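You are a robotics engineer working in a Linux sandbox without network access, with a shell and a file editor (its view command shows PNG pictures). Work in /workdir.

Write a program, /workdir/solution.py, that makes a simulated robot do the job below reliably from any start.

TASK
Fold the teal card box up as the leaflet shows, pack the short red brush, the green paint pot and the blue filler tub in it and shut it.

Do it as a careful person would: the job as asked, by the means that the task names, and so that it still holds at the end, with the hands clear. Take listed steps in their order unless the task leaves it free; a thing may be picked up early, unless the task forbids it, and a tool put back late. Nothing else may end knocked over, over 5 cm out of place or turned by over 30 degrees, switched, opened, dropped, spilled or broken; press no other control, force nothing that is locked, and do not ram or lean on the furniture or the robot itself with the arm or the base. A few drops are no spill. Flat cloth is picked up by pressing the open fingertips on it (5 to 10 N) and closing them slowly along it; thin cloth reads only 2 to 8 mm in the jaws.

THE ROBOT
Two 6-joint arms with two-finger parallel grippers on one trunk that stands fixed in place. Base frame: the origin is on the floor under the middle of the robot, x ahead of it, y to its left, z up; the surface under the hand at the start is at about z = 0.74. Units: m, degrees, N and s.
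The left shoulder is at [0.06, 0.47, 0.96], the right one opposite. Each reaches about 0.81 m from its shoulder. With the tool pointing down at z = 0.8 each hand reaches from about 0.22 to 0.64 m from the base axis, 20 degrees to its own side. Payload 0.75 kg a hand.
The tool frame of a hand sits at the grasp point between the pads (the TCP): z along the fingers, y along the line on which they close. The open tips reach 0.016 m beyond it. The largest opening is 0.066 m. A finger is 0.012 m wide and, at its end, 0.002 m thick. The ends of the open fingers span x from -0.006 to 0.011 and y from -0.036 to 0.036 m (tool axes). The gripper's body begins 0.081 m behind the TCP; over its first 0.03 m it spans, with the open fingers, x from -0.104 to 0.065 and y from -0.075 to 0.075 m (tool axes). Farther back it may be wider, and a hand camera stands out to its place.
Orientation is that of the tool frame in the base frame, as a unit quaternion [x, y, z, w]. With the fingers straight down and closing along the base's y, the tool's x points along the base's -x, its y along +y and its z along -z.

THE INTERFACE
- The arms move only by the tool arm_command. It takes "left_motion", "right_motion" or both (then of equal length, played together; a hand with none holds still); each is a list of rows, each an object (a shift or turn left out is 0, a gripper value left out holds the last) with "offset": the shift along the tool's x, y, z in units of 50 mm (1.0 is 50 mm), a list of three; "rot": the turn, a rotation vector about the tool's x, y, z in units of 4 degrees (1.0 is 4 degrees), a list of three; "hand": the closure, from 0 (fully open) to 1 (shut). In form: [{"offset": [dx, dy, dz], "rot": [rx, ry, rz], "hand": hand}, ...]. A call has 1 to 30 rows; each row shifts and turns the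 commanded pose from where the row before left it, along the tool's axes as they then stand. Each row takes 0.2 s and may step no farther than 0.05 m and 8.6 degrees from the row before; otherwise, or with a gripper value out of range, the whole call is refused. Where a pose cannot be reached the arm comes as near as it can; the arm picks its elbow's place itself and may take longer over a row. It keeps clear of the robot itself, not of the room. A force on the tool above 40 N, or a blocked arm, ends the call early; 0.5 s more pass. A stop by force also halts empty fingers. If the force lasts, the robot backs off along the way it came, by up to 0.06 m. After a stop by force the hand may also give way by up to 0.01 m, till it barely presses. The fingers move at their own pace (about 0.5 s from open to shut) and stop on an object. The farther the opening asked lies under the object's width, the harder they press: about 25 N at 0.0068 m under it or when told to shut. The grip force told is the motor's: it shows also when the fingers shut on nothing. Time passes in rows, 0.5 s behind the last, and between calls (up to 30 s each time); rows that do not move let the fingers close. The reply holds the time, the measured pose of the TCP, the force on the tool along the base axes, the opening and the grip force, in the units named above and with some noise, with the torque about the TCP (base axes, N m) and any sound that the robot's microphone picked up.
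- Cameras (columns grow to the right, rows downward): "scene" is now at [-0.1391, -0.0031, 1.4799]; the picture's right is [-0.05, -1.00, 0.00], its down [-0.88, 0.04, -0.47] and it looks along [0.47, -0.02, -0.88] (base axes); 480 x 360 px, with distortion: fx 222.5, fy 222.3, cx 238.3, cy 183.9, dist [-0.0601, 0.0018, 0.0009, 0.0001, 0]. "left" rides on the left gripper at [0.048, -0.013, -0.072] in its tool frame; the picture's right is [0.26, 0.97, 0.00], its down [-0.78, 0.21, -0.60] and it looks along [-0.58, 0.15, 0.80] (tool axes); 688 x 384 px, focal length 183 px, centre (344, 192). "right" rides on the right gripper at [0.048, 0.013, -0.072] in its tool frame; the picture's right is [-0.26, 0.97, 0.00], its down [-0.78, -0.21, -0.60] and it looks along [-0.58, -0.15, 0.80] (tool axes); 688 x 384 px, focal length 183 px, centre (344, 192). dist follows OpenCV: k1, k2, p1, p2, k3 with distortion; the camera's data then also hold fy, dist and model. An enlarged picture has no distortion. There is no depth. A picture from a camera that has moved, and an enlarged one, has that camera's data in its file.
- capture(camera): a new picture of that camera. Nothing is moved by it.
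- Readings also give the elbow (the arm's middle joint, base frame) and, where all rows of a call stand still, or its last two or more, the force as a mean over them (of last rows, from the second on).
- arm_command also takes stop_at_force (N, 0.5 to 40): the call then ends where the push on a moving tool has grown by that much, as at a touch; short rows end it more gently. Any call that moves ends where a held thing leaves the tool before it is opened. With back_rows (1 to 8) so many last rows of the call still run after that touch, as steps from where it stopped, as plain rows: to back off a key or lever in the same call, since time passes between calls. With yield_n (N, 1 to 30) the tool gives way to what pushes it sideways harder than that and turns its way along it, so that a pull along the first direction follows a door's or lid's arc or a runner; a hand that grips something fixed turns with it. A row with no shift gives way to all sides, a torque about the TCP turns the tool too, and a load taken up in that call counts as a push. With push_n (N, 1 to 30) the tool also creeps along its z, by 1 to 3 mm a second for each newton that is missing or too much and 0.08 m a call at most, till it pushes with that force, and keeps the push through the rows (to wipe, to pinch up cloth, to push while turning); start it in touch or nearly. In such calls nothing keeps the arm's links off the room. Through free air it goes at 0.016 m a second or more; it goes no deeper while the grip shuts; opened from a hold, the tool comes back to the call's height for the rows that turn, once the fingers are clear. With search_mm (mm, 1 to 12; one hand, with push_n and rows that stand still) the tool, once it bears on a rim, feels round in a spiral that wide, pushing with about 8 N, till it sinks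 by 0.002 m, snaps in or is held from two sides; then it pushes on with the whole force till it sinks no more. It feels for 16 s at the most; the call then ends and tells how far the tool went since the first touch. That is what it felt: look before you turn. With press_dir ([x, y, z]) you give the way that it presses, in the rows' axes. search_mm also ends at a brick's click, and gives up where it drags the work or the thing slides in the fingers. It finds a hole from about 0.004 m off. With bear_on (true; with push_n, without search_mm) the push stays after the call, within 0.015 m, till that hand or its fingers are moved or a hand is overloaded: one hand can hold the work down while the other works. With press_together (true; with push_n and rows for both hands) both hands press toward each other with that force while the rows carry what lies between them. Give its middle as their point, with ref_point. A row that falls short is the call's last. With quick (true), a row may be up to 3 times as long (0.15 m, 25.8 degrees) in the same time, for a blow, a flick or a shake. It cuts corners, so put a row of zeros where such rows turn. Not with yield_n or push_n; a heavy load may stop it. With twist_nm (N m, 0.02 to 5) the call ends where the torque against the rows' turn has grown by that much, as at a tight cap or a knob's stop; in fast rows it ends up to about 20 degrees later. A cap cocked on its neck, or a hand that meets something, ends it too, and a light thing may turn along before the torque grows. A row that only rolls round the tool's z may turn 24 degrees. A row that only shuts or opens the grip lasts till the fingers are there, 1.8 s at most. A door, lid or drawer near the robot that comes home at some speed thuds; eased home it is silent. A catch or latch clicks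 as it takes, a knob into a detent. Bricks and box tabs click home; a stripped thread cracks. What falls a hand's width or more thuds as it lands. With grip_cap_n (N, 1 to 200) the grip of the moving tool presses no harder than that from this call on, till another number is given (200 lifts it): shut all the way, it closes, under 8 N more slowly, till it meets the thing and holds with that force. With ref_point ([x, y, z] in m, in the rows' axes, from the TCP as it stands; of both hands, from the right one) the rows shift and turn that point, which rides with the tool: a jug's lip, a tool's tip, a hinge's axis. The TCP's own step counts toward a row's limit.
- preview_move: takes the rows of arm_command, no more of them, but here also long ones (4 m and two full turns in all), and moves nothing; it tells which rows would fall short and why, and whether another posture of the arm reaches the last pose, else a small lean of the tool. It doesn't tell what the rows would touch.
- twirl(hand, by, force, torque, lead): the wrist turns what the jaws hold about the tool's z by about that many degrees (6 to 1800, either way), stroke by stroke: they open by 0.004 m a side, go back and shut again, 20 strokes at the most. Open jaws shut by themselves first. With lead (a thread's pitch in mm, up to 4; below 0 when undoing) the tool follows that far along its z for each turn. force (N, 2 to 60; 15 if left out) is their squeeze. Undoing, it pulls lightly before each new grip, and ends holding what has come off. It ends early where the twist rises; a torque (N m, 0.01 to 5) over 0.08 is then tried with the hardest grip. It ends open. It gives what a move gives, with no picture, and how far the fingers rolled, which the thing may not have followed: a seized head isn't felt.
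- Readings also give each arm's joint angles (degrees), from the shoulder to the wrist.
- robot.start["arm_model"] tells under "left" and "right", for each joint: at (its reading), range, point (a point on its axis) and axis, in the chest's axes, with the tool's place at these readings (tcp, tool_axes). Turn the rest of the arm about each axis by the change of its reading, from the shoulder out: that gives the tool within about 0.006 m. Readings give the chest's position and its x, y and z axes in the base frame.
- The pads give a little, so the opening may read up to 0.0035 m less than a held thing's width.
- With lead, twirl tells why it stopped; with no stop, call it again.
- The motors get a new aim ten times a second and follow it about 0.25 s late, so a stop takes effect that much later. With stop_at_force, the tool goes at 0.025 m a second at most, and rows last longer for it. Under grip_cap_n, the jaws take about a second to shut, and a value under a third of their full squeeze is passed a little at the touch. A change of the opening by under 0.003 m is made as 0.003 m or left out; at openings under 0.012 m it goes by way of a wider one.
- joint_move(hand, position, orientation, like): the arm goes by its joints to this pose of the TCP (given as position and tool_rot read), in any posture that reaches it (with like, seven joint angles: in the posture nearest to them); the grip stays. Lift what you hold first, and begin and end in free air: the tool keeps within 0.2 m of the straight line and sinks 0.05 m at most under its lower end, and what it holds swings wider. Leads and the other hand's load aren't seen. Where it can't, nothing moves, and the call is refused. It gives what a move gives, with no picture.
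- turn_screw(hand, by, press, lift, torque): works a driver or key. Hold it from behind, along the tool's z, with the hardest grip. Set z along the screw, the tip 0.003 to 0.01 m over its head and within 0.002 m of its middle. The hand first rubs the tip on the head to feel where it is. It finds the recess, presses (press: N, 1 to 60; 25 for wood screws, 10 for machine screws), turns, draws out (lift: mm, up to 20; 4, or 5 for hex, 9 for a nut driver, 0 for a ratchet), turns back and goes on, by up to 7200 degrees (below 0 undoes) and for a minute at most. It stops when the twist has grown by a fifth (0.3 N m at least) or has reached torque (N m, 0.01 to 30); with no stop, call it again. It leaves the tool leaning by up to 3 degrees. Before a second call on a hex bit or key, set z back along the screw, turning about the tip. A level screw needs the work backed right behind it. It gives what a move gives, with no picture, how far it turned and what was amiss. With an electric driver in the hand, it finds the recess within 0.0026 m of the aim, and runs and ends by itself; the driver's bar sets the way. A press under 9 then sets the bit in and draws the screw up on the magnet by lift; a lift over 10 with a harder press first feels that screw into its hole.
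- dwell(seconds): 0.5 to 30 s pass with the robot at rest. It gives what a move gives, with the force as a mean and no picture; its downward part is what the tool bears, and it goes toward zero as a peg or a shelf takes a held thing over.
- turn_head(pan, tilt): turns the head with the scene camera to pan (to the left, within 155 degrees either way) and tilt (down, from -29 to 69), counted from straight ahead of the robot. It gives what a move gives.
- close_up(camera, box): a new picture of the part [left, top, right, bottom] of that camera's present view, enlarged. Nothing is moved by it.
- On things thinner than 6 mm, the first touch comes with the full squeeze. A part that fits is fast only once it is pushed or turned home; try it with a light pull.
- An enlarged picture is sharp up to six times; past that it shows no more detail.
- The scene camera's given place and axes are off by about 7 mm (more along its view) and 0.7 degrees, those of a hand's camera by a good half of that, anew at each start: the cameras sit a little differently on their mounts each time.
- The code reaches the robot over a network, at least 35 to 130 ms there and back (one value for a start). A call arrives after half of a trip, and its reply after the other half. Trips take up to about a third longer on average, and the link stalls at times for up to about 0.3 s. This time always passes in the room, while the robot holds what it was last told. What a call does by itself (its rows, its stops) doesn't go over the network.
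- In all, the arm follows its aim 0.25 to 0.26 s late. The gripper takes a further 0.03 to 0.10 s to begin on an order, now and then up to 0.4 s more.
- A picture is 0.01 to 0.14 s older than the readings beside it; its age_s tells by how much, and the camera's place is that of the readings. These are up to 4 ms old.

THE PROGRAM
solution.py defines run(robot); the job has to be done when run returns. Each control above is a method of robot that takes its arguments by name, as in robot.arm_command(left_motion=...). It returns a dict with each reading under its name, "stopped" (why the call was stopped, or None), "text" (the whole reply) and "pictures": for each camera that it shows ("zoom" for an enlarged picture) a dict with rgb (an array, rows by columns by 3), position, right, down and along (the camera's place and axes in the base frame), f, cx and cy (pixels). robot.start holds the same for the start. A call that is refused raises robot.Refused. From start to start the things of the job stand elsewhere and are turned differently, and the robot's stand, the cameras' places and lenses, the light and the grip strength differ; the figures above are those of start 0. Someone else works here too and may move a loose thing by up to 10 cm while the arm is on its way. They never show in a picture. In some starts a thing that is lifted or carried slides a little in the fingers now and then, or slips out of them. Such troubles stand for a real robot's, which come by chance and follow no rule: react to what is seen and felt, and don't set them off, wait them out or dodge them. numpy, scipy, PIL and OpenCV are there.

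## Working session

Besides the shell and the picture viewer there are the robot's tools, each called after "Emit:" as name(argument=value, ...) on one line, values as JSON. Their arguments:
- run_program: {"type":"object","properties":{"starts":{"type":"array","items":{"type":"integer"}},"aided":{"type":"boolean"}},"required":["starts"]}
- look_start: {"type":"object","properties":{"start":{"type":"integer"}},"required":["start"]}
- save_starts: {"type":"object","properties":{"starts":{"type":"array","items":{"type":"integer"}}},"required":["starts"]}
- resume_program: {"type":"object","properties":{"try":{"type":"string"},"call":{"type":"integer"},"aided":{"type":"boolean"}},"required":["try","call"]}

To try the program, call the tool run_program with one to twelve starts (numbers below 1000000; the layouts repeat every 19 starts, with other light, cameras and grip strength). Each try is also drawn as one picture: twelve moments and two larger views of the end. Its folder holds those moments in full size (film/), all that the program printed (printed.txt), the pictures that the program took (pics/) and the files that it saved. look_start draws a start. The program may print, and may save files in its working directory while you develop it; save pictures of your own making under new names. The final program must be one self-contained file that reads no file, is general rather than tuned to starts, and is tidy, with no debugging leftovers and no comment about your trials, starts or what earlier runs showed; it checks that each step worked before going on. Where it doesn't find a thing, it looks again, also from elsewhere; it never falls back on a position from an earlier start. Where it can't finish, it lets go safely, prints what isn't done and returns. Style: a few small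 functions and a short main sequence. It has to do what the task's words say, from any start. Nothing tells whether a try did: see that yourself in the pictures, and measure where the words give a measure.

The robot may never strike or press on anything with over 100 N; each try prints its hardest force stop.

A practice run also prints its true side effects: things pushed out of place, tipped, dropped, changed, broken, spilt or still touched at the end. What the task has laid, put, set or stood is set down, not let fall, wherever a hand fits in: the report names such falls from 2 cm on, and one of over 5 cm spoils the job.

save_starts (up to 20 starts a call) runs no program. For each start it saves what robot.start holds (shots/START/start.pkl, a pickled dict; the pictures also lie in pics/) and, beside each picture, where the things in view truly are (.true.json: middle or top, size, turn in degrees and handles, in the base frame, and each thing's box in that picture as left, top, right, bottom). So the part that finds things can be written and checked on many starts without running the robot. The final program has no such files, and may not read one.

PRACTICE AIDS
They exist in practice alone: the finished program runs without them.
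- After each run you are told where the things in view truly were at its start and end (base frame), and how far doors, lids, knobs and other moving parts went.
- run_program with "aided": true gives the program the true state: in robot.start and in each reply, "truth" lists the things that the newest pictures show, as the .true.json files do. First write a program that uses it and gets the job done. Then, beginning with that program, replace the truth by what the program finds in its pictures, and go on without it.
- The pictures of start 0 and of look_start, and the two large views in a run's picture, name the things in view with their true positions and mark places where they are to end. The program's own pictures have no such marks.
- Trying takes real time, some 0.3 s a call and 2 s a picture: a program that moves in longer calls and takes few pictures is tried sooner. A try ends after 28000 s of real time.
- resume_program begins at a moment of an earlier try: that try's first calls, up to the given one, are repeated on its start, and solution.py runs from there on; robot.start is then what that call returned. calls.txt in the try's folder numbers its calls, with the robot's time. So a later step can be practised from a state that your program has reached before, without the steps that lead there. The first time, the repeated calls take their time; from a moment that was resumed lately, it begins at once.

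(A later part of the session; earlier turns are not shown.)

```bash
cd /workdir && ls && cat lib.py
```

```text
__pycache__
an1.py
an10.py
an2.py
an3.py
an4.py
an5.py
an6.py
an7.py
an8.py
an9.py
dev.py
exp
geo.py
kin.py
lib.py
mk
mont.py
o
pics
rect.py
runs
shots
solution.py
start0
truth.py
v
vis.py
import cv2
import numpy as np
from scipy.ndimage import map_coordinates
from scipy.optimize import least_squares
from scipy.spatial.transform import Rotation

# ---------------------------------------------------------------- geometry (mm, degrees)

TABLE = 740.0
X, Y, Z = np.eye(3)


def unit(v):
    return np.asarray(v, float) / np.linalg.norm(v, axis=-1, keepdims=True)


def turn(axis, degrees):
    return Rotation.from_rotvec(np.asarray(axis, float) * np.radians(degrees)).as_matrix()


def pose(p=(0, 0, 0), R=np.eye(3)):
    T = np.eye(4)
    T[:3, :3], T[:3, 3] = R, p
    return T


def about(point, axis, degrees):
    R = turn(axis, degrees)
    return pose(point - R @ np.asarray(point, float), R)


def inv(T):
    return pose(-T[:3, :3].T @ T[:3, 3], T[:3, :3].T)


def apply(T, P):
    return np.asarray(P, float) @ T[:3, :3].T + T[:3, 3]


def nudge(x):
    return pose(x[:3], turn(x[3:6], 1))


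def rotvec(R):
    return Rotation.from_matrix(R).as_rotvec(degrees=True)


def gap_between(A, B):
    return np.r_[B[:3, 3] - A[:3, 3], rotvec(B[:3, :3] @ A[:3, :3].T)]


def orthonormal(R):
    U, _, V = np.linalg.svd(R)
    return U @ V


def between(A, B, t):
    d = gap_between(A, B) * t
    return pose(A[:3, 3] + d[:3], turn(d[3:], 1) @ A[:3, :3])


def aim(p, fingers, closing):
    z = unit(fingers)
    y = unit(closing - z * (z @ closing))
    return pose(p, np.array([np.cross(y, z), y, z]).T)


# ---------------------------------------------------------------- pictures

class Picture:
    def __init__(self, data):
        self.rgb = data['rgb'].astype(np.float32)
        self.T = pose(np.array(data['position']) * 1000,
                      orthonormal(np.array([data['right'], data['down'], data['along']]).T))
        self.f = np.array([data['f'], data.get('fy', data['f'])])
        self.c = np.array([data['cx'], data['cy']]) - 0.5
        self.k = data.get('dist', [0, 0])
        self.smooth = cv2.GaussianBlur(self.rgb, (0, 0), 0.8)
        self.teal = self.smooth[..., 1:].mean(-1) - self.smooth[..., 0]

    def pixel(self, P, T=None):
        P = apply(inv(self.T if T is None else T), P)
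        x = P[..., :2] / np.maximum(P[..., 2:], 1)
        r = np.minimum((x ** 2).sum(-1, keepdims=True), 3)
        return x * (1 + self.k[0] * r + self.k[1] * r * r) * self.f + self.c

    def inside(self, p, margin=4):
        h, w = self.teal.shape
        return (p[..., 0] > margin) & (p[..., 0] < w - 1 - margin) & (p[..., 1] > margin) & (p[..., 1] < h - 1 - margin)


def sample(image, p):
    return map_coordinates(image, [p[..., 1], p[..., 0]], order=1, mode='nearest')


CARD = 2.8
HALF_OUTLINE = [
    [(0, 183.5), (29.5, 183.5), (31, 186.5), (63.5, 186.5), (65, 183.5), (81.3, 183.5), (84, 133)],
    [(89.5, 144), (120, 144), (130, 124), (130, 85), (131.7, 85), (131.7, -84.5), (130, -84.5), (130, -117),
     (120, -136), (89.5, -136)],
    [(82.2, -138), (95, -143.5), (105, -156), (118.6, -179), (118.6, -274), (82.2, -288), (82.2, -295), (77, -295),
     (65.2, -331.5), (0, -331.5)],
    [(30, 79), (65.5, 79)], [(65.5, 83.3), (30, 83.3)]]


def blank_outline():
    points, normals = [], []
    for side in (1, -1):
        for line in HALF_OUTLINE:
            line = np.array(line, float) * [side, 1]
            for a, b in zip(line[:-1], line[1:]):
                t = unit(b - a)
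                for s in np.arange(3, np.linalg.norm(b - a) - 2.9, 3):
                    points.append([*(a + t * s), CARD])
                    normals.append([-side * t[1], side * t[0], 0])
    return np.array(points), np.array(normals)


def teal_edges(pic, T, P, N, reach):
    p = pic.pixel(P, T)
    t = unit(pic.pixel(P + np.cross(N, Z), T) - p + 1e-9)
    n = np.stack([-t[:, 1], t[:, 0]], 1)
    n *= np.sign(((pic.pixel(P + N, T) - p) * n).sum(1))[:, None]
    s = np.arange(-reach - 2, reach + 2.1, 0.5)
    profile = sample(pic.teal, p[:, None] + s[:, None] * n[:, None])
    drop = (profile[:, :-4] - profile[:, 4:]) * (profile[:, :-4] > 20)
    i, k = np.arange(len(P)), drop.argmax(1).clip(1, len(s) - 6)
    a, b, c = drop[i, k - 1], drop[i, k], drop[i, k + 1]
    off = s[k + 2] + 0.25 * (a - c) / np.minimum(a - 2 * b + c, -1e-6)
    ok = pic.inside(p) & (apply(inv(T), P)[:, 2] > 30) & (b > 12) & (abs(off) < reach + 0.5)
    if reach > 5:
        ok &= sample(pic.teal, p + (off + 5)[:, None] * n) < 3
    return ok, p + off[:, None] * n, n


def locate_camera(pic, T, reaches=(30, 20, 12, 8, 5, 3, 2, 2)):
    """Pose of the camera over the flat blank and its information matrix, from a first guess T."""
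    P, N = blank_outline()
    for reach in reaches:
        ok, found, n = teal_edges(pic, T, P, N, reach)
        if ok.sum() < 30:
            return None
        for _ in range(4):
            def miss(x):
                return ((pic.pixel(P[ok], T @ nudge(x)) - found[ok]) * n[ok]).sum(1)
            r = miss(np.zeros(6))
            J = np.stack([(miss(e * 0.01) - r) / 0.01 for e in np.eye(6)], 1)
            w = 1 / (1 + (r / (reach / 5 + 0.1)) ** 2)
            A = J.T @ (J * w[:, None])
            T = T @ nudge(-np.linalg.solve(A + np.eye(6) * reach * 0.01, J.T @ (w * r)))
    return (T, A, (abs(r) < 1).sum()) if (abs(r) < 1).mean() > 0.75 else None


# ---------------------------------------------------------------- arms

TIP = pose((2.5, 0, 16))
JOINTS = [0, 1, 3, 4, 5, 6]
STIFFNESS = np.array([1.35, 4.7, 3.5, 0.55, 2.1, 0.4])


class Step:
    """A pose of the fingertips, the opening, and the force exerted at a point of the hand."""

    def __init__(self, T, gap=None, force=(0, 0, 0), at=(0, 0, 0)):
        self.T, self.gap, self.force, self.at = T, gap, np.array(force, float), np.array(at, float)


class Arm:
    def __init__(self, robot, name):
        self.robot, self.name = robot, name
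        model, chest = robot.start['arm_model'][name], np.array(robot.start['chest position'])
        self.at, self.range = np.array(model['at'])[JOINTS], np.array(model['range'])[JOINTS]
        self.points, self.axes = (np.array(model['point'])[JOINTS] + chest) * 1000, unit(model['axis'][:2] + model['axis'][3:])
        self.home = pose((model['tcp'] + chest) * 1000, orthonormal(np.array(model['tool_axes']).T)) @ TIP
        self.error = np.zeros(12)
        self.views = []
        self.read(robot.start)
        self.command, self.lead, self.aimed = self.told, np.zeros(6), self.q
        self.mount = inv(self.told) @ Picture(robot.start['pictures'][name]).T

    def chain(self, q):
        T, points, axes = np.eye(4), [], []
        for point, axis, angle in zip(self.points, self.axes, q - self.at):
            points.append(apply(T, point))
            axes.append(T[:3, :3] @ axis)
            T = T @ about(point, axis, angle)
        return T @ self.home, np.array(points), np.array(axes)

    def solve(self, T, q):
        for _ in range(40):
            F, points, axes = self.chain(q)
            e = gap_between(F, T) * [1, 1, 1, 3, 3, 3]
            if np.linalg.norm(e) < 0.02:
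                break
            J = np.vstack([np.cross(axes, F[:3, 3] - points).T * np.pi / 180, 3 * axes.T])
            step = np.linalg.solve(J.T @ J + 1e-3 * np.eye(6), J.T @ e)
            q = np.clip(q + step / max(1, abs(step).max() / 20), *self.range.T)
        return q, np.linalg.norm(e)

    def base(self, error):
        return about(np.array([350.0, 0, TABLE]), np.r_[error[9:11], 0], 1) @ pose(error[6:9])

    def true_pose(self, q, error=None):
        error = self.error if error is None else error
        return self.base(error) @ self.chain(q + error[:6])[0]

    def joints_for(self, T, q):
        q, miss = self.solve(inv(self.base(self.error)) @ T, q + self.error[:6])
        return q - self.error[:6], miss

    def read(self, reply):
        get = lambda key: np.array(reply[f'{self.name}_{key}'])
        self.told = pose(get('position') * 1000, Rotation.from_quat(get('tool_rot')).as_matrix()) @ TIP
        self.q = self.solve(self.told, get('joint angles')[JOINTS])[0]
        self.gap, self.force, self.grip = get('finger_gap') * 1000, get('contact_force'), get('grip_force')

    @property
    def T(self):
        return self.true_pose(self.q)

    def slack(self, q):
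        F, p, axes = self.chain(q)
        hand = F[:3, 3] - 130 * F[:3, 2]
        lever = lambda j, point: np.cross(point - p[j], -Z) @ axes[j] / 100
        shoulder = 0.8 * lever(1, (p[1] + p[2]) / 2) + 0.8 * lever(1, (p[2] + p[4]) / 2) + lever(1, hand)
        sag = np.array([0, 0.07 + 0.137 * shoulder, 0.4, 0.6 * lever(3, hand), 0.06 + 0.43 * lever(4, hand), 0])
        return sag, np.array([0.33, 0.2 + 0.06 * abs(shoulder), 0.48, 0.25, 0.2, 0.35])

    def commands(self, steps):
        """Poses to ask for, so that the soft joints come to the steps' poses and exert their forces."""
        out, q = [], self.q
        for step in steps:
            before, (q, miss) = self.aimed, self.joints_for(step.T, q)
            if miss > 1:
                raise RuntimeError(f'the {self.name} hand cannot reach {step.T[:3, 3].round()} {q.round()}')
            self.lead, self.aimed = np.clip(self.lead + (q - before) * 12, -1, 1), q
            sag, play = self.slack(q)
            F, points, axes = self.chain(q)
            torque = np.cross(axes, apply(F, step.at) - points) @ step.force / 1000
            out.append(self.chain(np.clip(q - sag + play * self.lead + torque / STIFFNESS, *self.range.T))[0])
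        return out

    def rows_to(self, command, gap, parts):
        rows, start = [], self.command
        for i in range(parts):
            target = between(start, command, (i + 1) / parts)
            step = inv(self.command @ inv(TIP)) @ target @ inv(TIP)
            rows.append({'offset': list(step[:3, 3] / 50), 'rot': list(rotvec(step[:3, :3]) / 4)})
            if gap is not None:
                rows[-1]['hand'] = float(np.clip(1 - gap / 66, 0, 1))
            self.command = target
        return rows

    def jump(self, T, like=None):
        q, miss = self.joints_for(T, self.q if like is None else like)
        self.command, self.aimed = self.chain(q)[0], q
        tcp = self.command @ inv(TIP)
        self.read(self.robot.joint_move(hand=self.name, position=list(tcp[:3, 3] / 1000),
                                        orientation=list(Rotation.from_matrix(tcp[:3, :3]).as_quat()),
                                        like=list(np.insert(q, 2, 0))))

    def picture(self):
        return Picture(self.robot.capture(camera=self.name)['pictures'][self.name])

    def find_mount(self):
        pic = Picture(self.robot.close_up(camera=self.name, box=[244, 110, 444, 222])['pictures']['zoom'])
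        mask = (pic.teal < 0.55 * np.median(pic.teal[:, 280:400])) & (pic.smooth[..., 1] < 0.85 * np.median(pic.smooth[:, 280:400, 1]))
        mask = cv2.morphologyEx(mask.astype(np.uint8), cv2.MORPH_OPEN, np.ones((3, 3)))
        labels = cv2.connectedComponents(mask)[1]
        corners = np.array([[5, -self.gap / 2, 0], [-5, -self.gap / 2, 0], [5, self.gap / 2, 0], [-5, self.gap / 2, 0]])
        found = []
        for sign in (-1, 1):
            root = pic.pixel(np.array([0, sign * (self.gap / 2 + 2), -14]), self.mount).round().astype(int)
            patch = labels[max(root[1] - 30, 0):root[1] + 30, max(root[0] - 30, 0):root[0] + 30]
            points = np.argwhere(labels == np.bincount(patch[patch > 0]).argmax())[:, ::-1]
            near = (sign > 0) == (self.name == 'right')
            for way in ([1, -0.7] if near else [0.5, -0.8]), ([1, 0.28] if near else [1, -0.15]):
                reach = points @ unit([-sign * way[0], way[1]])
                found.append(points[reach > reach.max() - 0.7].mean(0))
        fit = least_squares(lambda x: (pic.pixel(corners, pose(x) @ self.mount) - found).ravel(), np.zeros(3), loss='soft_l1')
        self.mount = pose(fit.x) @ self.mount
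        print(self.name, 'mount', fit.x.round(1), fit.fun.round(1))

    def calibrate(self, blank):
        pic = self.picture()
        fit = locate_camera(pic, inv(blank) @ self.T @ self.mount)
        if fit is None:
            return False
        camera, info = blank @ fit[0], fit[1]
        spread = np.linalg.inv(info) * 6 + np.diag([0.4, 0.4, 0.4, 0.15, 0.15, 0.15]) ** 2
        self.views.append((self.q, camera, np.linalg.cholesky(np.linalg.inv(spread)).T))
        before = gap_between(self.T, camera @ inv(self.mount))
        self.refit()
        print(self.name, 'view', fit[2], before.round(1), gap_between(self.T, camera @ inv(self.mount)).round(1))
        return True

    def refit(self):
        prior = np.array([1.5, 1, 1, 2.5, 2.5, 2.5, 10, 10, 10, 0.5, 0.5, 1])

        def miss(error):
            out = [error / prior]
            for q, camera, weight in self.views:
                D = inv(self.true_pose(q, error) @ self.mount) @ camera
                out.append(weight @ np.r_[D[:3, 3], rotvec(D[:3, :3])])
            return np.concatenate(out)
        self.error = least_squares(miss, self.error, loss='soft_l1', f_scale=2).x


def line(A, B, step=25, swing=6):
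    d = gap_between(A, B)
    n = int(max(np.linalg.norm(d[:3]) / step, np.linalg.norm(d[3:]) / swing)) + 1
    return [between(A, B, (i + 1) / n) for i in range(n)]
```

```bash
cd /workdir && cat dev.py && cat exp/e12.py && cat mk o v
```

```text
# ================= dev helpers
import pickle
np.set_printoptions(precision=1,suppress=True,linewidth=200)
class Rec:
    def __init__(s,robot): s.r=robot; s.start=robot.start; s.Refused=robot.Refused; s.log=[]; s.truth={t['name']:t for t in robot.start.get('truth',[])}; s.n=0; s.tag=''
    def __getattr__(s,f):
        def g(**k):
            r=getattr(s.r,f)(**k); s.n+=1
            for c,p in r.get('pictures',{}).items(): cv2.imwrite(f'p{s.n:03d}_{c}_{s.tag}.jpg',p['rgb'][:,:,::-1],[1,92])
            if r.get('truth'): s.truth.update({t['name']:t for t in r['truth']}); s.fresh=[t['name'] for t in r['truth']]
            d={a:b for a,b in r.items() if a!='pictures'}; d['pictures']={c:{a:b for a,b in p.items() if a!='rgb'} for c,p in r.get('pictures',{}).items()}
            s.log.append((s.n,f,k,d))
            if r.get('stopped'): print('STOPPED',s.n,r['stopped'])
            extra=[l for l in r.get('text','').split('\n') if not l.startswith(('left_','right_','time_s','chest','head pan')) and 'joints allow' not in l and 'stops so far' not in l]
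            if extra and f not in('capture','close_up'): print('TEXT',s.n,' '.join(extra)[:300])
            return r
        return g
    def save(s): pickle.dump((s.start,s.log),open('log.pkl','wb'))
SHORT={'left side':'LS','right side':'RS','left front ear':'LF','right front ear':'RF','front wall':'F','wall top':'T','inner wall':'I','left back ear':'LB','right back ear':'RB','back wall':'B','lid':'L','left lid wing':'LW','right lid wing':'RW','lid flap':'FL'}
class Dev:
    def __init__(s,robot):
        s.robot=Rec(robot); s.L=Arm(s.robot,'left'); s.R=Arm(s.robot,'right'); s.arms=[s.L,s.R]; s.track=[]
    def true_box(s):
        b=s.robot.truth['teal card box']; return pose([b['centre'][0]*1000,b['centre'][1]*1000,TABLE],turn(Z,b['yaw']+180))
    def play(s,paths,**kw):
        n=max(len(p) for p in paths.values())
        paths={a:[x if isinstance(x,Step) else Step(x) for x in list(p)+[p[-1]]*(n-len(p))] for a,p in paths.items()}
        cmds={a:a.commands(p) for a,p in paths.items()}; rows={a:[] for a in paths}
        for i in range(n):
            ds=[gap_between(a.command@inv(TIP),cmds[a][i]@inv(TIP)) for a in paths]
            parts=int(max(max(np.linalg.norm(x[:3])/45,np.linalg.norm(x[3:])/8) for x in ds))+1
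            for a in paths: rows[a]+=a.rows_to(cmds[a][i],paths[a][i].gap,parts)
        for i in range(0,len(rows[a]),30):
            r=s.robot.arm_command(**{a.name+'_motion':rows[a][i:i+30] for a in paths},**kw)
            for b in s.arms:
                b.read(r)
                if r['stopped'] and b in paths: b.command=b.chain(b.q-b.slack(b.q)[0])[0]; b.aimed=b.q
            if r['stopped']: break
        for a,p in paths.items():
            s.track.append((a.name,a.q,a.solve(a.command,a.q)[0],a.lead.copy(),gap_between(p[-1].T,a.T)))
        return gap_between(p[-1].T,a.T)
    def go(s,a,*Ts,gap=None,step=25,swing=6,force=(0,0,0),at=(0,0,0),**kw):
        A=a.true_pose(a.aimed); path=[]
        for T in Ts: path+=line(A,T,step,swing); A=T
        return s.play({a:[Step(T,gap,force,at) for T in path]},**kw)
    def snap(s,tag,P=(0,0,20),w=50):
        s.robot.tag=tag; u,v=s.scene.pixel(apply(s.B,P))
        s.robot.close_up(camera='scene',box=[int(u-w),int(v-w*.75),int(u+w),int(v+w*.75)])
        t=s.robot.truth; b=t['teal card box']
        print(f'[{s.robot.n}]',tag,'box',np.array(b['centre'])*1000,b['yaw'],b.get('tilt'),' '.join(f"{v}={t['teal card box '+k]['now']:.0f}" for k,v in SHORT.items() if 'teal card box '+k in s.robot.fresh and abs(t['teal card box '+k]['now'])>.5))
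    def ang(s,*ks): return [s.robot.truth['teal card box '+{b:a for a,b in SHORT.items()}[k]]['now'] for k in ks]
    def relocate(s,a):
        fit=locate_camera(a.picture(),inv(s.B)@a.T@a.mount)
        if fit is None: print('no relocate'); return
        B=a.T@a.mount@inv(fit[0]); p=apply(B,apply(inv(s.B),a.T[:3,3])*[1,1,0]); R=turn(Z,np.degrees(np.arctan2(B[1,0],B[0,0])))
        o=p-R@(apply(inv(s.B),a.T[:3,3])*[1,1,0]); o[2]=TABLE; N=pose(o,R); print('relocate',gap_between(s.B,N),gap_between(N,B)[3:]); s.B=N
    def setup(s):
        for a,y in ((s.L,420),(s.R,-480)): a.jump(aim([300,y,950],-Z,Y))
        s.robot.turn_head(pan=0,tilt=58)
        s.scene=Picture(s.robot.capture(camera='scene')['pictures']['scene']); s.B=s.true_box()
        for a,sg in ((s.R,-1),(s.L,1)):
            for i,(p,tilt,yaw) in enumerate([((0,30*sg,60),(0,0),0),((40,30*sg,90),(20,0),50),((0,50*sg,90),(25,-20),-50),((0,20*sg,90),(10,20),0)]):
                T=s.B@pose(p,turn([-sg*tilt[0],tilt[1],0],1)@turn(Z,yaw)@aim([0,0,0],-Z,Y)[:3,:3])
                s.go(a,T,gap=66)
                if i==0: a.find_mount()
                a.calibrate(s.B)
            print(a.error)
            s.go(a,aim([300,sg*300,900],-Z,Y))
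def run(robot):
    d=Dev(robot)
    try: experiment(d)
    except Exception:
        import traceback; print(traceback.format_exc()[-900:])
    finally:
        d.robot.save(); pickle.dump(d.track,open('track.pkl','wb'))
        open('out.txt','w').write(''.join(OUT))
OUT=[]
def print(*a): OUT.append(' '.join(str(x) for x in a)+'\n')
def cs(a): return np.cos(np.radians(a)),np.sin(np.radians(a))
def fold(d,A,H,Lp,keys,P,tries,tops,G=60):
    def ramp(x,z,t,S=0,F=0,a=0,G=G):
        c=np.array([cs(t)[0],0,-cs(t)[1]]); T=H@aim(np.array([x,0,z])-c*G/2,[c[2],0,-c[0]],c*sg)
        return Step(T,G,H[:3,:3]@[-S*cs(a)[0],0,-F-S*cs(a)[1]],[0,sg*G/2,0])
    sg=1 if A.name=='left' else -1
    pol=lambda r,a,t,S=0,G=G,F=0:ramp(r*cs(a)[0]+1.4*cs(a)[1],1.4+r*cs(a)[1]-1.4*cs(a)[0],t,S,F,a,G)
    rep=lambda tag,e:print(tag,d.ang(*keys),round(A.gap,1),A.grip,e,A.force)
    for t,S in tries:
        d.go(A,ramp(Lp+5,30,t).T,gap=G); d.go(A,ramp(Lp+5,4,t).T,step=5)
        rep('down',d.play({A:[ramp(Lp+5,1,t,0,F) for F in (1,3,3)]}))
        rep('touch',d.play({A:[ramp(x,1,t,s,3) for x,s in zip(np.linspace(Lp+5,Lp,6),np.linspace(0,S,6))]+[ramp(Lp,1,t,S,3)]})); d.snap('touch',P,35); A.picture()
        last=0
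        for a in (6,12,20,30,40,50,60):
            rep(a,d.play({A:[pol(Lp,x,t,S*min(1,30/a),F=-2) for x in np.linspace(last,a,5)[1:]]})); last=a
            if a>15 and d.ang(*keys)[0]<a/4: break
        else: break
        d.go(A,ramp(Lp+5,40,t).T)
    else: return
    d.snap('lifted',P,35); A.picture()
    rep('release',d.play({A:[pol(Lp,60,t),pol(Lp+5,60,t),pol(Lp+10,50,t),pol(Lp+10,40,t),pol(Lp+10,20,t),pol(Lp+10,4,t)]}))
    if d.ang(*keys)[0]<8: return
    r=Lp*.75; rep('under',d.play({A:[pol(x,7,t) for x in np.linspace(Lp+10,r,6)]}))
    for top,wait,rr in ((75,0,r),(75,0,r),(75,20,r),(75,20,r),(75,0,25)):
        rep(f'top{top}',d.play({A:[pol(r,a,t) for a in np.arange(20,top+1,5)]+[pol(x,top,t) for x in np.linspace(r,rr,4)]}))
        if wait: A.read(d.robot.dwell(seconds=wait)); rep('held',0)
        rep('rest',d.play({A:[pol(x,top,t) for x in np.linspace(rr,r,4)]+[pol(r,a,t) for a in np.arange(top,19,-5)]}))
    d.play({A:[pol(r+25,20,t)]*2}); d.play({A:[pol(r+25,20,30-g/3,G=g) for g in np.linspace(G,0,6)]})
    tl=lambda a:np.interp(a,[20,110,170],[30,25,0])
    for top,wait in tops:
        rep(f'top{top}',d.play({A:[pol(r,a-4,tl(a),G=0) for a in np.arange(20,top+1,5)]})); d.snap(f'top{top}',P,35)
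        if wait: d.robot.dwell(seconds=wait)
        rep('rest',d.play({A:[pol(r,a-4,tl(a),G=0) for a in np.arange(top,19,-5)]}))
    d.go(A,pol(r+25,20,t,G=0).T,pol(r+55,70,t,G=0).T)
def experiment(d):
    d.setup(); L,R=d.L,d.R
    hold=lambda z:d.B@aim([100,-70,z],[0,.5,-1],Y)
    d.go(R,hold(30),gap=30); d.go(R,hold(3),step=5); d.play({R:[Step(hold(2.8),30,[0,0,-F]) for F in (5,10,15,18)]})
    fold(d,L,d.B@pose([105,83.3,0],turn(Z,90)),60.7,('LF','LS'),(105,83,20),((10,7),(20,10)),((100,0),(120,0),(120,25),(135,0),(150,0),(165,0),(175,0)))
    d.go(R,hold(100))
    d.robot.dwell(seconds=30); d.snap('end')
#!/bin/bash
cat lib.py dev.py exp/$1.py > solution.py; python3 -m py_compile solution.py
#!/bin/bash
cat $(ls -d runs/* | tail -1)/out.txt
#!/usr/bin/env python3
import sys,glob,os
from mont import mont
run=sorted(glob.glob('runs/*'),key=os.path.getmtime)[-1] if sys.argv[1]=='last' else sorted(glob.glob(f'runs/{sys.argv[1]}*'))[-1]
fs=[]
for p in sys.argv[4:]: fs+=sorted(glob.glob(f'{run}/p*{p}*.jpg'))
mont(fs,int(sys.argv[2]),'pics/m.png',float(sys.argv[3])); print(run,len(fs))
```

View /workdir/start0/pics/000_scene.png

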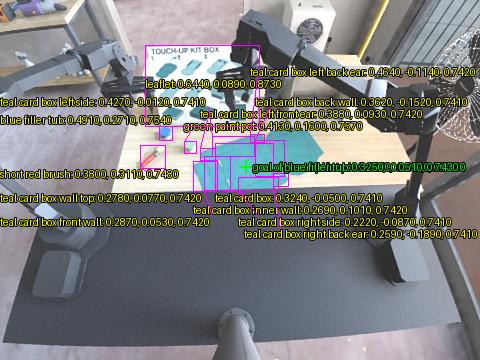

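```bash
cd /workdir && cat truth.py && python3 truth.py | head -80; ls runs; ls runs/016_start5 | head -30; ls shots/0 shots/0/pics; nproc; free -g
```

```text
import json,glob,numpy as np,pickle
def truth(i):
    d={}
    for c in ['scene','left','right']:
        for t in json.load(open(f'shots/{i}/pics/000_{c}.true.json'))['things']:
            d.setdefault(t['name'],t)
    return d
if __name__=='__main__':
  names=set()
  for i in range(19):
    d=truth(i); names|=set(d)
    s=pickle.load(open(f'shots/{i}/start.pkl','rb'))
    b=d['teal card box']
    print(i,b['centre'],b['size'],b['yaw'],d['teal card box inside']['size'],'|',*[(n.split()[-1],d[n]['centre'][:2],d[n]['yaw']) for n in ['short red brush','green paint pot','blue filler tub','leaflet'] if n in d], s['head pan, tilt'], s['chest position'])
  print(names)
  for i in range(19):
    d=truth(i)
    print([d[n]['size'] for n in ['short red brush','green paint pot','blue filler tub','leaflet'] if n in d])
0 [0.324, -0.05, 0.741] [0.173, 0.173, 0.003] -160.0 [0.146, 0.136] | ('brush', [0.38, 0.311], -38.0) ('pot', [0.413, 0.16], 0.0) ('tub', [0.491, 0.271], 42.0) ('leaflet', [0.644, 0.089], -90.0) [-2.6, 62.2] [-0.0002, 0.0001, 0.96]
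1 [0.436, -0.287, 0.741] [0.173, 0.173, 0.003] 176.0 [0.146, 0.136] | ('brush', [0.428, 0.09], -137.0) ('pot', [0.549, -0.044], 83.0) ('tub', [0.458, -0.015], -176.0) [-2.9, 39.3] [0.0, 0.0002, 0.9599]
2 [0.371, -0.213, 0.741] [0.173, 0.173, 0.003] -176.0 [0.146, 0.136] | ('brush', [0.313, 0.047], -13.0) ('pot', [0.49, -0.018], 178.0) ('tub', [0.442, 0.051], -75.0) ('leaflet', [0.651, 0.003], -98.0) [7.6, 55.2] [-0.0001, -0.0001, 0.96]
3 [0.482, -0.206, 0.741] [0.173, 0.173, 0.003] 152.0 [0.146, 0.136] | ('brush', [0.455, 0.165], 23.0) ('pot', [0.558, 0.084], 127.0) ('tub', [0.55, 0.297], -21.0) [9.6, 59.0] [-0.0, -0.0, 0.9599]
4 [0.339, -0.049, 0.741] [0.173, 0.173, 0.003] 148.0 [0.146, 0.136] | ('brush', [0.298, 0.301], -28.0) ('pot', [0.284, 0.169], 60.0) ('tub', [0.436, 0.267], -103.0) [8.5, 54.6] [-0.0003, 0.0002, 0.96]
5 [0.285, -0.249, 0.741] [0.173, 0.173, 0.003] 161.0 [0.146, 0.136] | ('brush', [0.331, 0.039], 95.0) ('pot', [0.342, 0.218], 57.0) ('tub', [0.415, 0.049], 125.0) ('leaflet', [0.606, -0.036], -91.0) [6.5, 58.0] [-0.0001, -0.0001, 0.9601]
6 [0.381, -0.209, 0.741] [0.173, 0.173, 0.003] -172.0 [0.146, 0.136] | ('brush', [0.418, 0.025], -34.0) ('pot', [0.315, 0.193], 33.0) ('tub', [0.469, 0.218], -37.0) [6.6, 56.1] [-0.0001, -0.0003, 0.96]
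7 [0.323, -0.21, 0.741] [0.173, 0.173, 0.003] -164.0 [0.146, 0.136] | ('brush', [0.359, 0.228], 42.0) ('pot', [0.399, 0.072], 161.0) ('tub', [0.319, 0.057], -85.0) [4.6, 67.5] [0.0, -0.0001, 0.9602]
8 [0.401, -0.11, 0.741] [0.173, 0.173, 0.003] 158.0 [0.146, 0.136] | ('brush', [0.446, 0.276], 110.0) ('pot', [0.55, 0.143], -6.0) ('tub', [0.322, 0.141], 46.0) [7.4, 55.1] [0.0, 0.0, 0.9601]
9 [0.323, -0.25, 0.741] [0.173, 0.173, 0.003] 159.0 [0.146, 0.136] | ('brush', [0.339, 0.183], -23.0) ('pot', [0.348, 0.07], -71.0) ('tub', [0.343, -0.007], -70.0) ('leaflet', [0.592, -0.037], -91.0) [3.9, 55.9] [-0.0, -0.0, 0.9599]
10 [0.355, -0.221, 0.741] [0.173, 0.173, 0.003] -177.0 [0.146, 0.136] | ('brush', [0.45, 0.161], 87.0) ('pot', [0.294, 0.062], 168.0) ('tub', [0.485, 0.038], -136.0) [8.3, 57.0] [-0.0, 0.0001, 0.96]
11 [0.326, -0.176, 0.741] [0.173, 0.173, 0.003] -176.0 [0.146, 0.136] | ('brush', [0.307, 0.168], -147.0) ('pot', [0.398, 0.083], 74.0) ('tub', [0.35, 0.255], -4.0) ('leaflet', [0.621, 0.101], -85.0) [10.6, 58.3] [-0.0, -0.0001, 0.9601]
12 [0.364, -0.127, 0.741] [0.173, 0.173, 0.003] 154.0 [0.146, 0.136] | ('brush', [0.439, 0.121], -178.0) ('pot', [0.318, 0.134], 29.0) ('tub', [0.498, 0.192], -92.0) [-13.5, 59.4] [-0.0002, -0.0, 0.9601]
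13 [0.373, -0.129, 0.741] [0.173, 0.173, 0.003] 176.0 [0.146, 0.136] | ('brush', [0.351, 0.24], -40.0) ('pot', [0.451, 0.106], -49.0) ('tub', [0.454, 0.214], 169.0) ('leaflet', [0.628, 0.066], -84.0) [22.4, 54.7] [-0.0, 0.0, 0.96]
14 [0.42, -0.146, 0.741] [0.173, 0.173, 0.003] 179.0 [0.146, 0.136] | ('brush', [0.347, 0.243], 152.0) ('pot', [0.54, 0.153], 14.0) ('tub', [0.32, 0.125], -90.0) [-10.9, 61.8] [0.0001, 0.0, 0.9601]
15 [0.304, -0.222, 0.741] [0.173, 0.173, 0.003] -180.0 [0.146, 0.136] | ('brush', [0.445, 0.223], -140.0) ('pot', [0.389, 0.054], -138.0) ('tub', [0.291, 0.141], -22.0) ('leaflet', [0.626, -0.48], 90.0) [-5.1, 53.8] [0.0, -0.0, 0.96]
16 [0.342, -0.238, 0.741] [0.173, 0.173, 0.003] 147.0 [0.146, 0.136] | ('brush', [0.292, 0.065], 132.0) ('pot', [0.444, 0.054], 99.0) ('tub', [0.436, 0.201], -65.0) ('leaflet', [0.644, 0.006], -85.0) [-0.1, 51.4] [-0.0002, 0.0001, 0.9599]
17 [0.345, -0.006, 0.741] [0.173, 0.173, 0.003] 164.0 [0.146, 0.136] | ('brush', [0.398, 0.197], -150.0) ('pot', [0.378, 0.315], 104.0) ('tub', [0.299, 0.372], -104.0) ('leaflet', [0.592, 0.241], -86.0) [14.1, 55.4] [0.0001, 0.0001, 0.9601]
18 [0.347, -0.2, 0.741] [0.173, 0.173, 0.003] -166.0 [0.146, 0.136] | ('brush', [0.348, 0.285], -93.0) ('pot', [0.447, 0.266], 2.0) ('tub', [0.388, 0.102], 6.0) ('leaflet', [0.633, 0.082], -88.0) [-2.3, 56.6] [0.0001, -0.0, 0.9601]
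{'teal card box right lid wing', 'leaflet', 'blue filler tub', 'teal card box inside', 'teal card box right side', 'teal card box inner wall', 'teal card box left side', 'teal card box left lid wing', 'green paint pot', 'teal card box left front ear', 'teal card box right front ear', 'teal card box lid', 'short red brush', 'teal card box back wall', 'teal card box right back ear', 'teal card box front wall', 'teal card box', 'teal card box wall top', 'teal card box left back ear'}
[[0.119, 0.024, 0.017], [0.042, 0.042, 0.034], [0.05, 0.05, 0.028], [0.42, 0.193, 0.265]]
[[0.119, 0.024, 0.017], [0.042, 0.042, 0.034], [0.05, 0.05, 0.028]]
[[0.119, 0.024, 0.017], [0.042, 0.042, 0.034], [0.05, 0.05, 0.028], [0.42, 0.193, 0.265]]
[[0.119, 0.024, 0.017], [0.042, 0.042, 0.034], [0.05, 0.05, 0.028]]
[[0.119, 0.024, 0.017], [0.042, 0.042, 0.034], [0.05, 0.05, 0.028]]
[[0.119, 0.024, 0.017], [0.042, 0.042, 0.034], [0.05, 0.05, 0.028], [0.42, 0.193, 0.265]]
[[0.119, 0.024, 0.017], [0.042, 0.042, 0.034], [0.05, 0.05, 0.028]]
[[0.119, 0.024, 0.017], [0.042, 0.042, 0.034], [0.05, 0.05, 0.028]]
[[0.119, 0.024, 0.017], [0.042, 0.042, 0.034], [0.05, 0.05, 0.028]]
[[0.119, 0.024, 0.017], [0.042, 0.042, 0.034], [0.05, 0.05, 0.028], [0.42, 0.193, 0.265]]
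[[0.119, 0.024, 0.017], [0.042, 0.042, 0.034], [0.05, 0.05, 0.028]]
[[0.119, 0.024, 0.017], [0.042, 0.042, 0.034], [0.05, 0.05, 0.028], [0.42, 0.193, 0.265]]
[[0.119, 0.024, 0.017], [0.042, 0.042, 0.034], [0.05, 0.05, 0.028]]
[[0.119, 0.024, 0.017], [0.042, 0.042, 0.034], [0.05, 0.05, 0.028], [0.42, 0.193, 0.265]]
[[0.119, 0.024, 0.017], [0.042, 0.042, 0.034], [0.05, 0.05, 0.028]]
[[0.119, 0.024, 0.017], [0.042, 0.042, 0.034], [0.05, 0.05, 0.028], [0.42, 0.193, 0.265]]
[[0.119, 0.024, 0.017], [0.042, 0.042, 0.034], [0.05, 0.05, 0.028], [0.42, 0.193, 0.265]]
[[0.119, 0.024, 0.017], [0.042, 0.042, 0.034], [0.05, 0.05, 0.028], [0.42, 0.193, 0.265]]
[[0.119, 0.024, 0.017], [0.042, 0.042, 0.034], [0.05, 0.05, 0.028], [0.42, 0.193, 0.265]]
002_start0
003_start14
004_start10
004_start11
005_start0
006_start0
007_start0
008_start1
008_start15
008_start9
009_start0
010_start17
011_start0
012_start0
013_start0
014_start0
015_start0
016_start5
calls.txt
film
film.png
log.pkl
out.txt
p004_scene_.jpg
p007_right_.jpg
p009_right_.jpg
p012_left_.jpg
p014_left_.jpg
p016_left_.jpg
pics
printed.txt
solution.py
track.pkl
shots/0:
pics
start.pkl

shots/0/pics:
000_left.json
000_left.png
000_left.true.json
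000_right.json
000_right.png
000_right.true.json
000_scene.json
000_scene.png
000_scene.true.json
2
               total        used        free      shared  buff/cache   available
Mem:               3           0           3           0           0           3
Swap:              0           0           0
```

```bash
cd /workdir && ls pics | head -50; ls runs/002_start0 runs/002_start0/pics | head -60; cat shots/0/pics/000_scene.true.json | head -c 5000
```

```text
all.png
leaf.png
leaf2.png
m.png
m_left.png
m_right.png
rect.png
rect_raw.png
runs/002_start0:
calls.txt
film
film.png
pics
printed.txt
solution.py

runs/002_start0/pics:
000_left.json
000_left.png
000_right.json
000_right.png
000_scene.json
000_scene.png
004_scene.json
004_scene.png
005_zoom.json
005_zoom.png
006_zoom.json
006_zoom.png
007_zoom.json
007_zoom.png
008_zoom.json
008_zoom.png
009_zoom.json
009_zoom.png
010_zoom.json
010_zoom.png
{"time_s": 0.0, "things": [{"name": "teal card box", "centre": [0.324, -0.05, 0.741], "size": [0.173, 0.173, 0.003], "yaw": -160.0, "tilt": 0, "foot_top_z": [0.74, 0.743], "box": [215, 143, 273, 190]}, {"name": "short red brush", "centre": [0.38, 0.311, 0.748], "size": [0.119, 0.024, 0.017], "yaw": -38.0, "tilt": 0, "foot_top_z": [0.74, 0.757], "box": [140, 145, 165, 168]}, {"name": "teal card box inside", "top": [0.325, -0.051, 0.743], "size": [0.146, 0.136], "yaw": -160.0}, {"name": "green paint pot", "centre": [0.413, 0.16, 0.757], "size": [0.042, 0.042, 0.034], "yaw": 0.0, "tilt": 0, "foot_top_z": [0.74, 0.774], "box": [184, 141, 196, 153]}, {"name": "blue filler tub", "centre": [0.491, 0.271, 0.754], "size": [0.05, 0.05, 0.028], "yaw": 42.0, "tilt": 0, "foot_top_z": [0.74, 0.768], "box": [159, 126, 172, 140]}, {"name": "teal card box left front ear", "centre": [0.388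, 0.093, 0.742], "handles": [[0.372, 0.11, 0.742]], "moves": "turns", "axis": [0.94, 0.34, 0.0], "pivot": [0.399, 0.066, 0.742], "now": -0.0, "shut_open": [90.0, 0.0], "box": [200, 148, 215, 160]}, {"name": "teal card box inner wall", "centre": [0.269, 0.101, 0.742], "handles": [[0.264, 0.114, 0.742]], "moves": "turns", "axis": [0.94, 0.34, 0.0], "pivot": [0.277, 0.08, 0.742], "now": -0.0, "shut_open": [90.0, 0.0], "box": [193, 161, 215, 191]}, {"name": "teal card box wall top", "centre": [0.278, 0.077, 0.742], "moves": "turns", "axis": [0.94, 0.34, 0.0], "pivot": [0.279, 0.074, 0.742], "now": -0.0, "shut_open": [90.0, 0.0], "box": [204, 160, 217, 190]}, {"name": "teal card box right side", "centre": [0.222, -0.087, 0.741], "moves": "turns", "axis": [-0.34, 0.94, 0.0], "pivot": [0.243, -0.079, 0.741], "now": 0.0, "shut_open": [90.0, 0.0], "box": [238, 177, 278, 190]}, {"name": "leaflet", "centre": [0.644, 0.089, 0.873], "size": [0.42, 0.193, 0.265], "yaw": -90.0, "tilt": 0, "foot_top_z": [0.74, 1.005], "box": [145, 45, 259, 126]}, {"name": "teal card box front wall", "centre": [0.287, 0.053, 0.742], "moves": "turns", "axis": [0.94, 0.34, 0.0], "pivot": [0.294, 0.032, 0.741], "now": 0.0, "shut_open": [90.0, 0.0], "box": [204, 156, 230, 190]}, {"name": "teal card box back wall", "centre": [0.362, -0.152, 0.741], "moves": "turns", "axis": [-0.94, -0.34, 0.0], "pivot": [0.354, -0.131, 0.741], "now": 0.0, "shut_open": [90.0, 0.0], "box": [255, 140, 284, 176]}, {"name": "teal card box right front ear", "centre": [0.183, 0.018, 0.742], "handles": [[0.18, 0.04, 0.742]], "moves": "turns", "axis": [0.94, 0.34, 0.0], "pivot": [0.193, -0.009, 0.741], "now": 0.0, "shut_open": [90.0, 0.0]}, {"name": "teal card box right back ear", "centre": [0.259, -0.189, 0.741], "handles": [[0.27, -0.206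, 0.741]], "moves": "turns", "axis": [-0.94, -0.34, 0.0], "pivot": [0.25, -0.166, 0.741], "now": 0.0, "shut_open": [90.0, 0.0], "box": [273, 173, 288, 186]}, {"name": "teal card box left side", "centre": [0.427, -0.012, 0.741], "moves": "turns", "axis": [0.34, -0.94, 0.0], "pivot": [0.405, -0.02, 0.741], "now": 0.0, "shut_open": [90.0, 0.0], "box": [212, 136, 254, 156]}, {"name": "teal card box left back ear", "centre": [0.464, -0.114, 0.742], "handles": [[0.462, -0.135, 0.742]], "moves": "turns", "axis": [-0.94, -0.34, 0.0], "pivot": [0.456, -0.09, 0.741], "now": 0.0, "shut_open": [90.0, 0.0], "box": [250, 134, 264, 142]}]}
```

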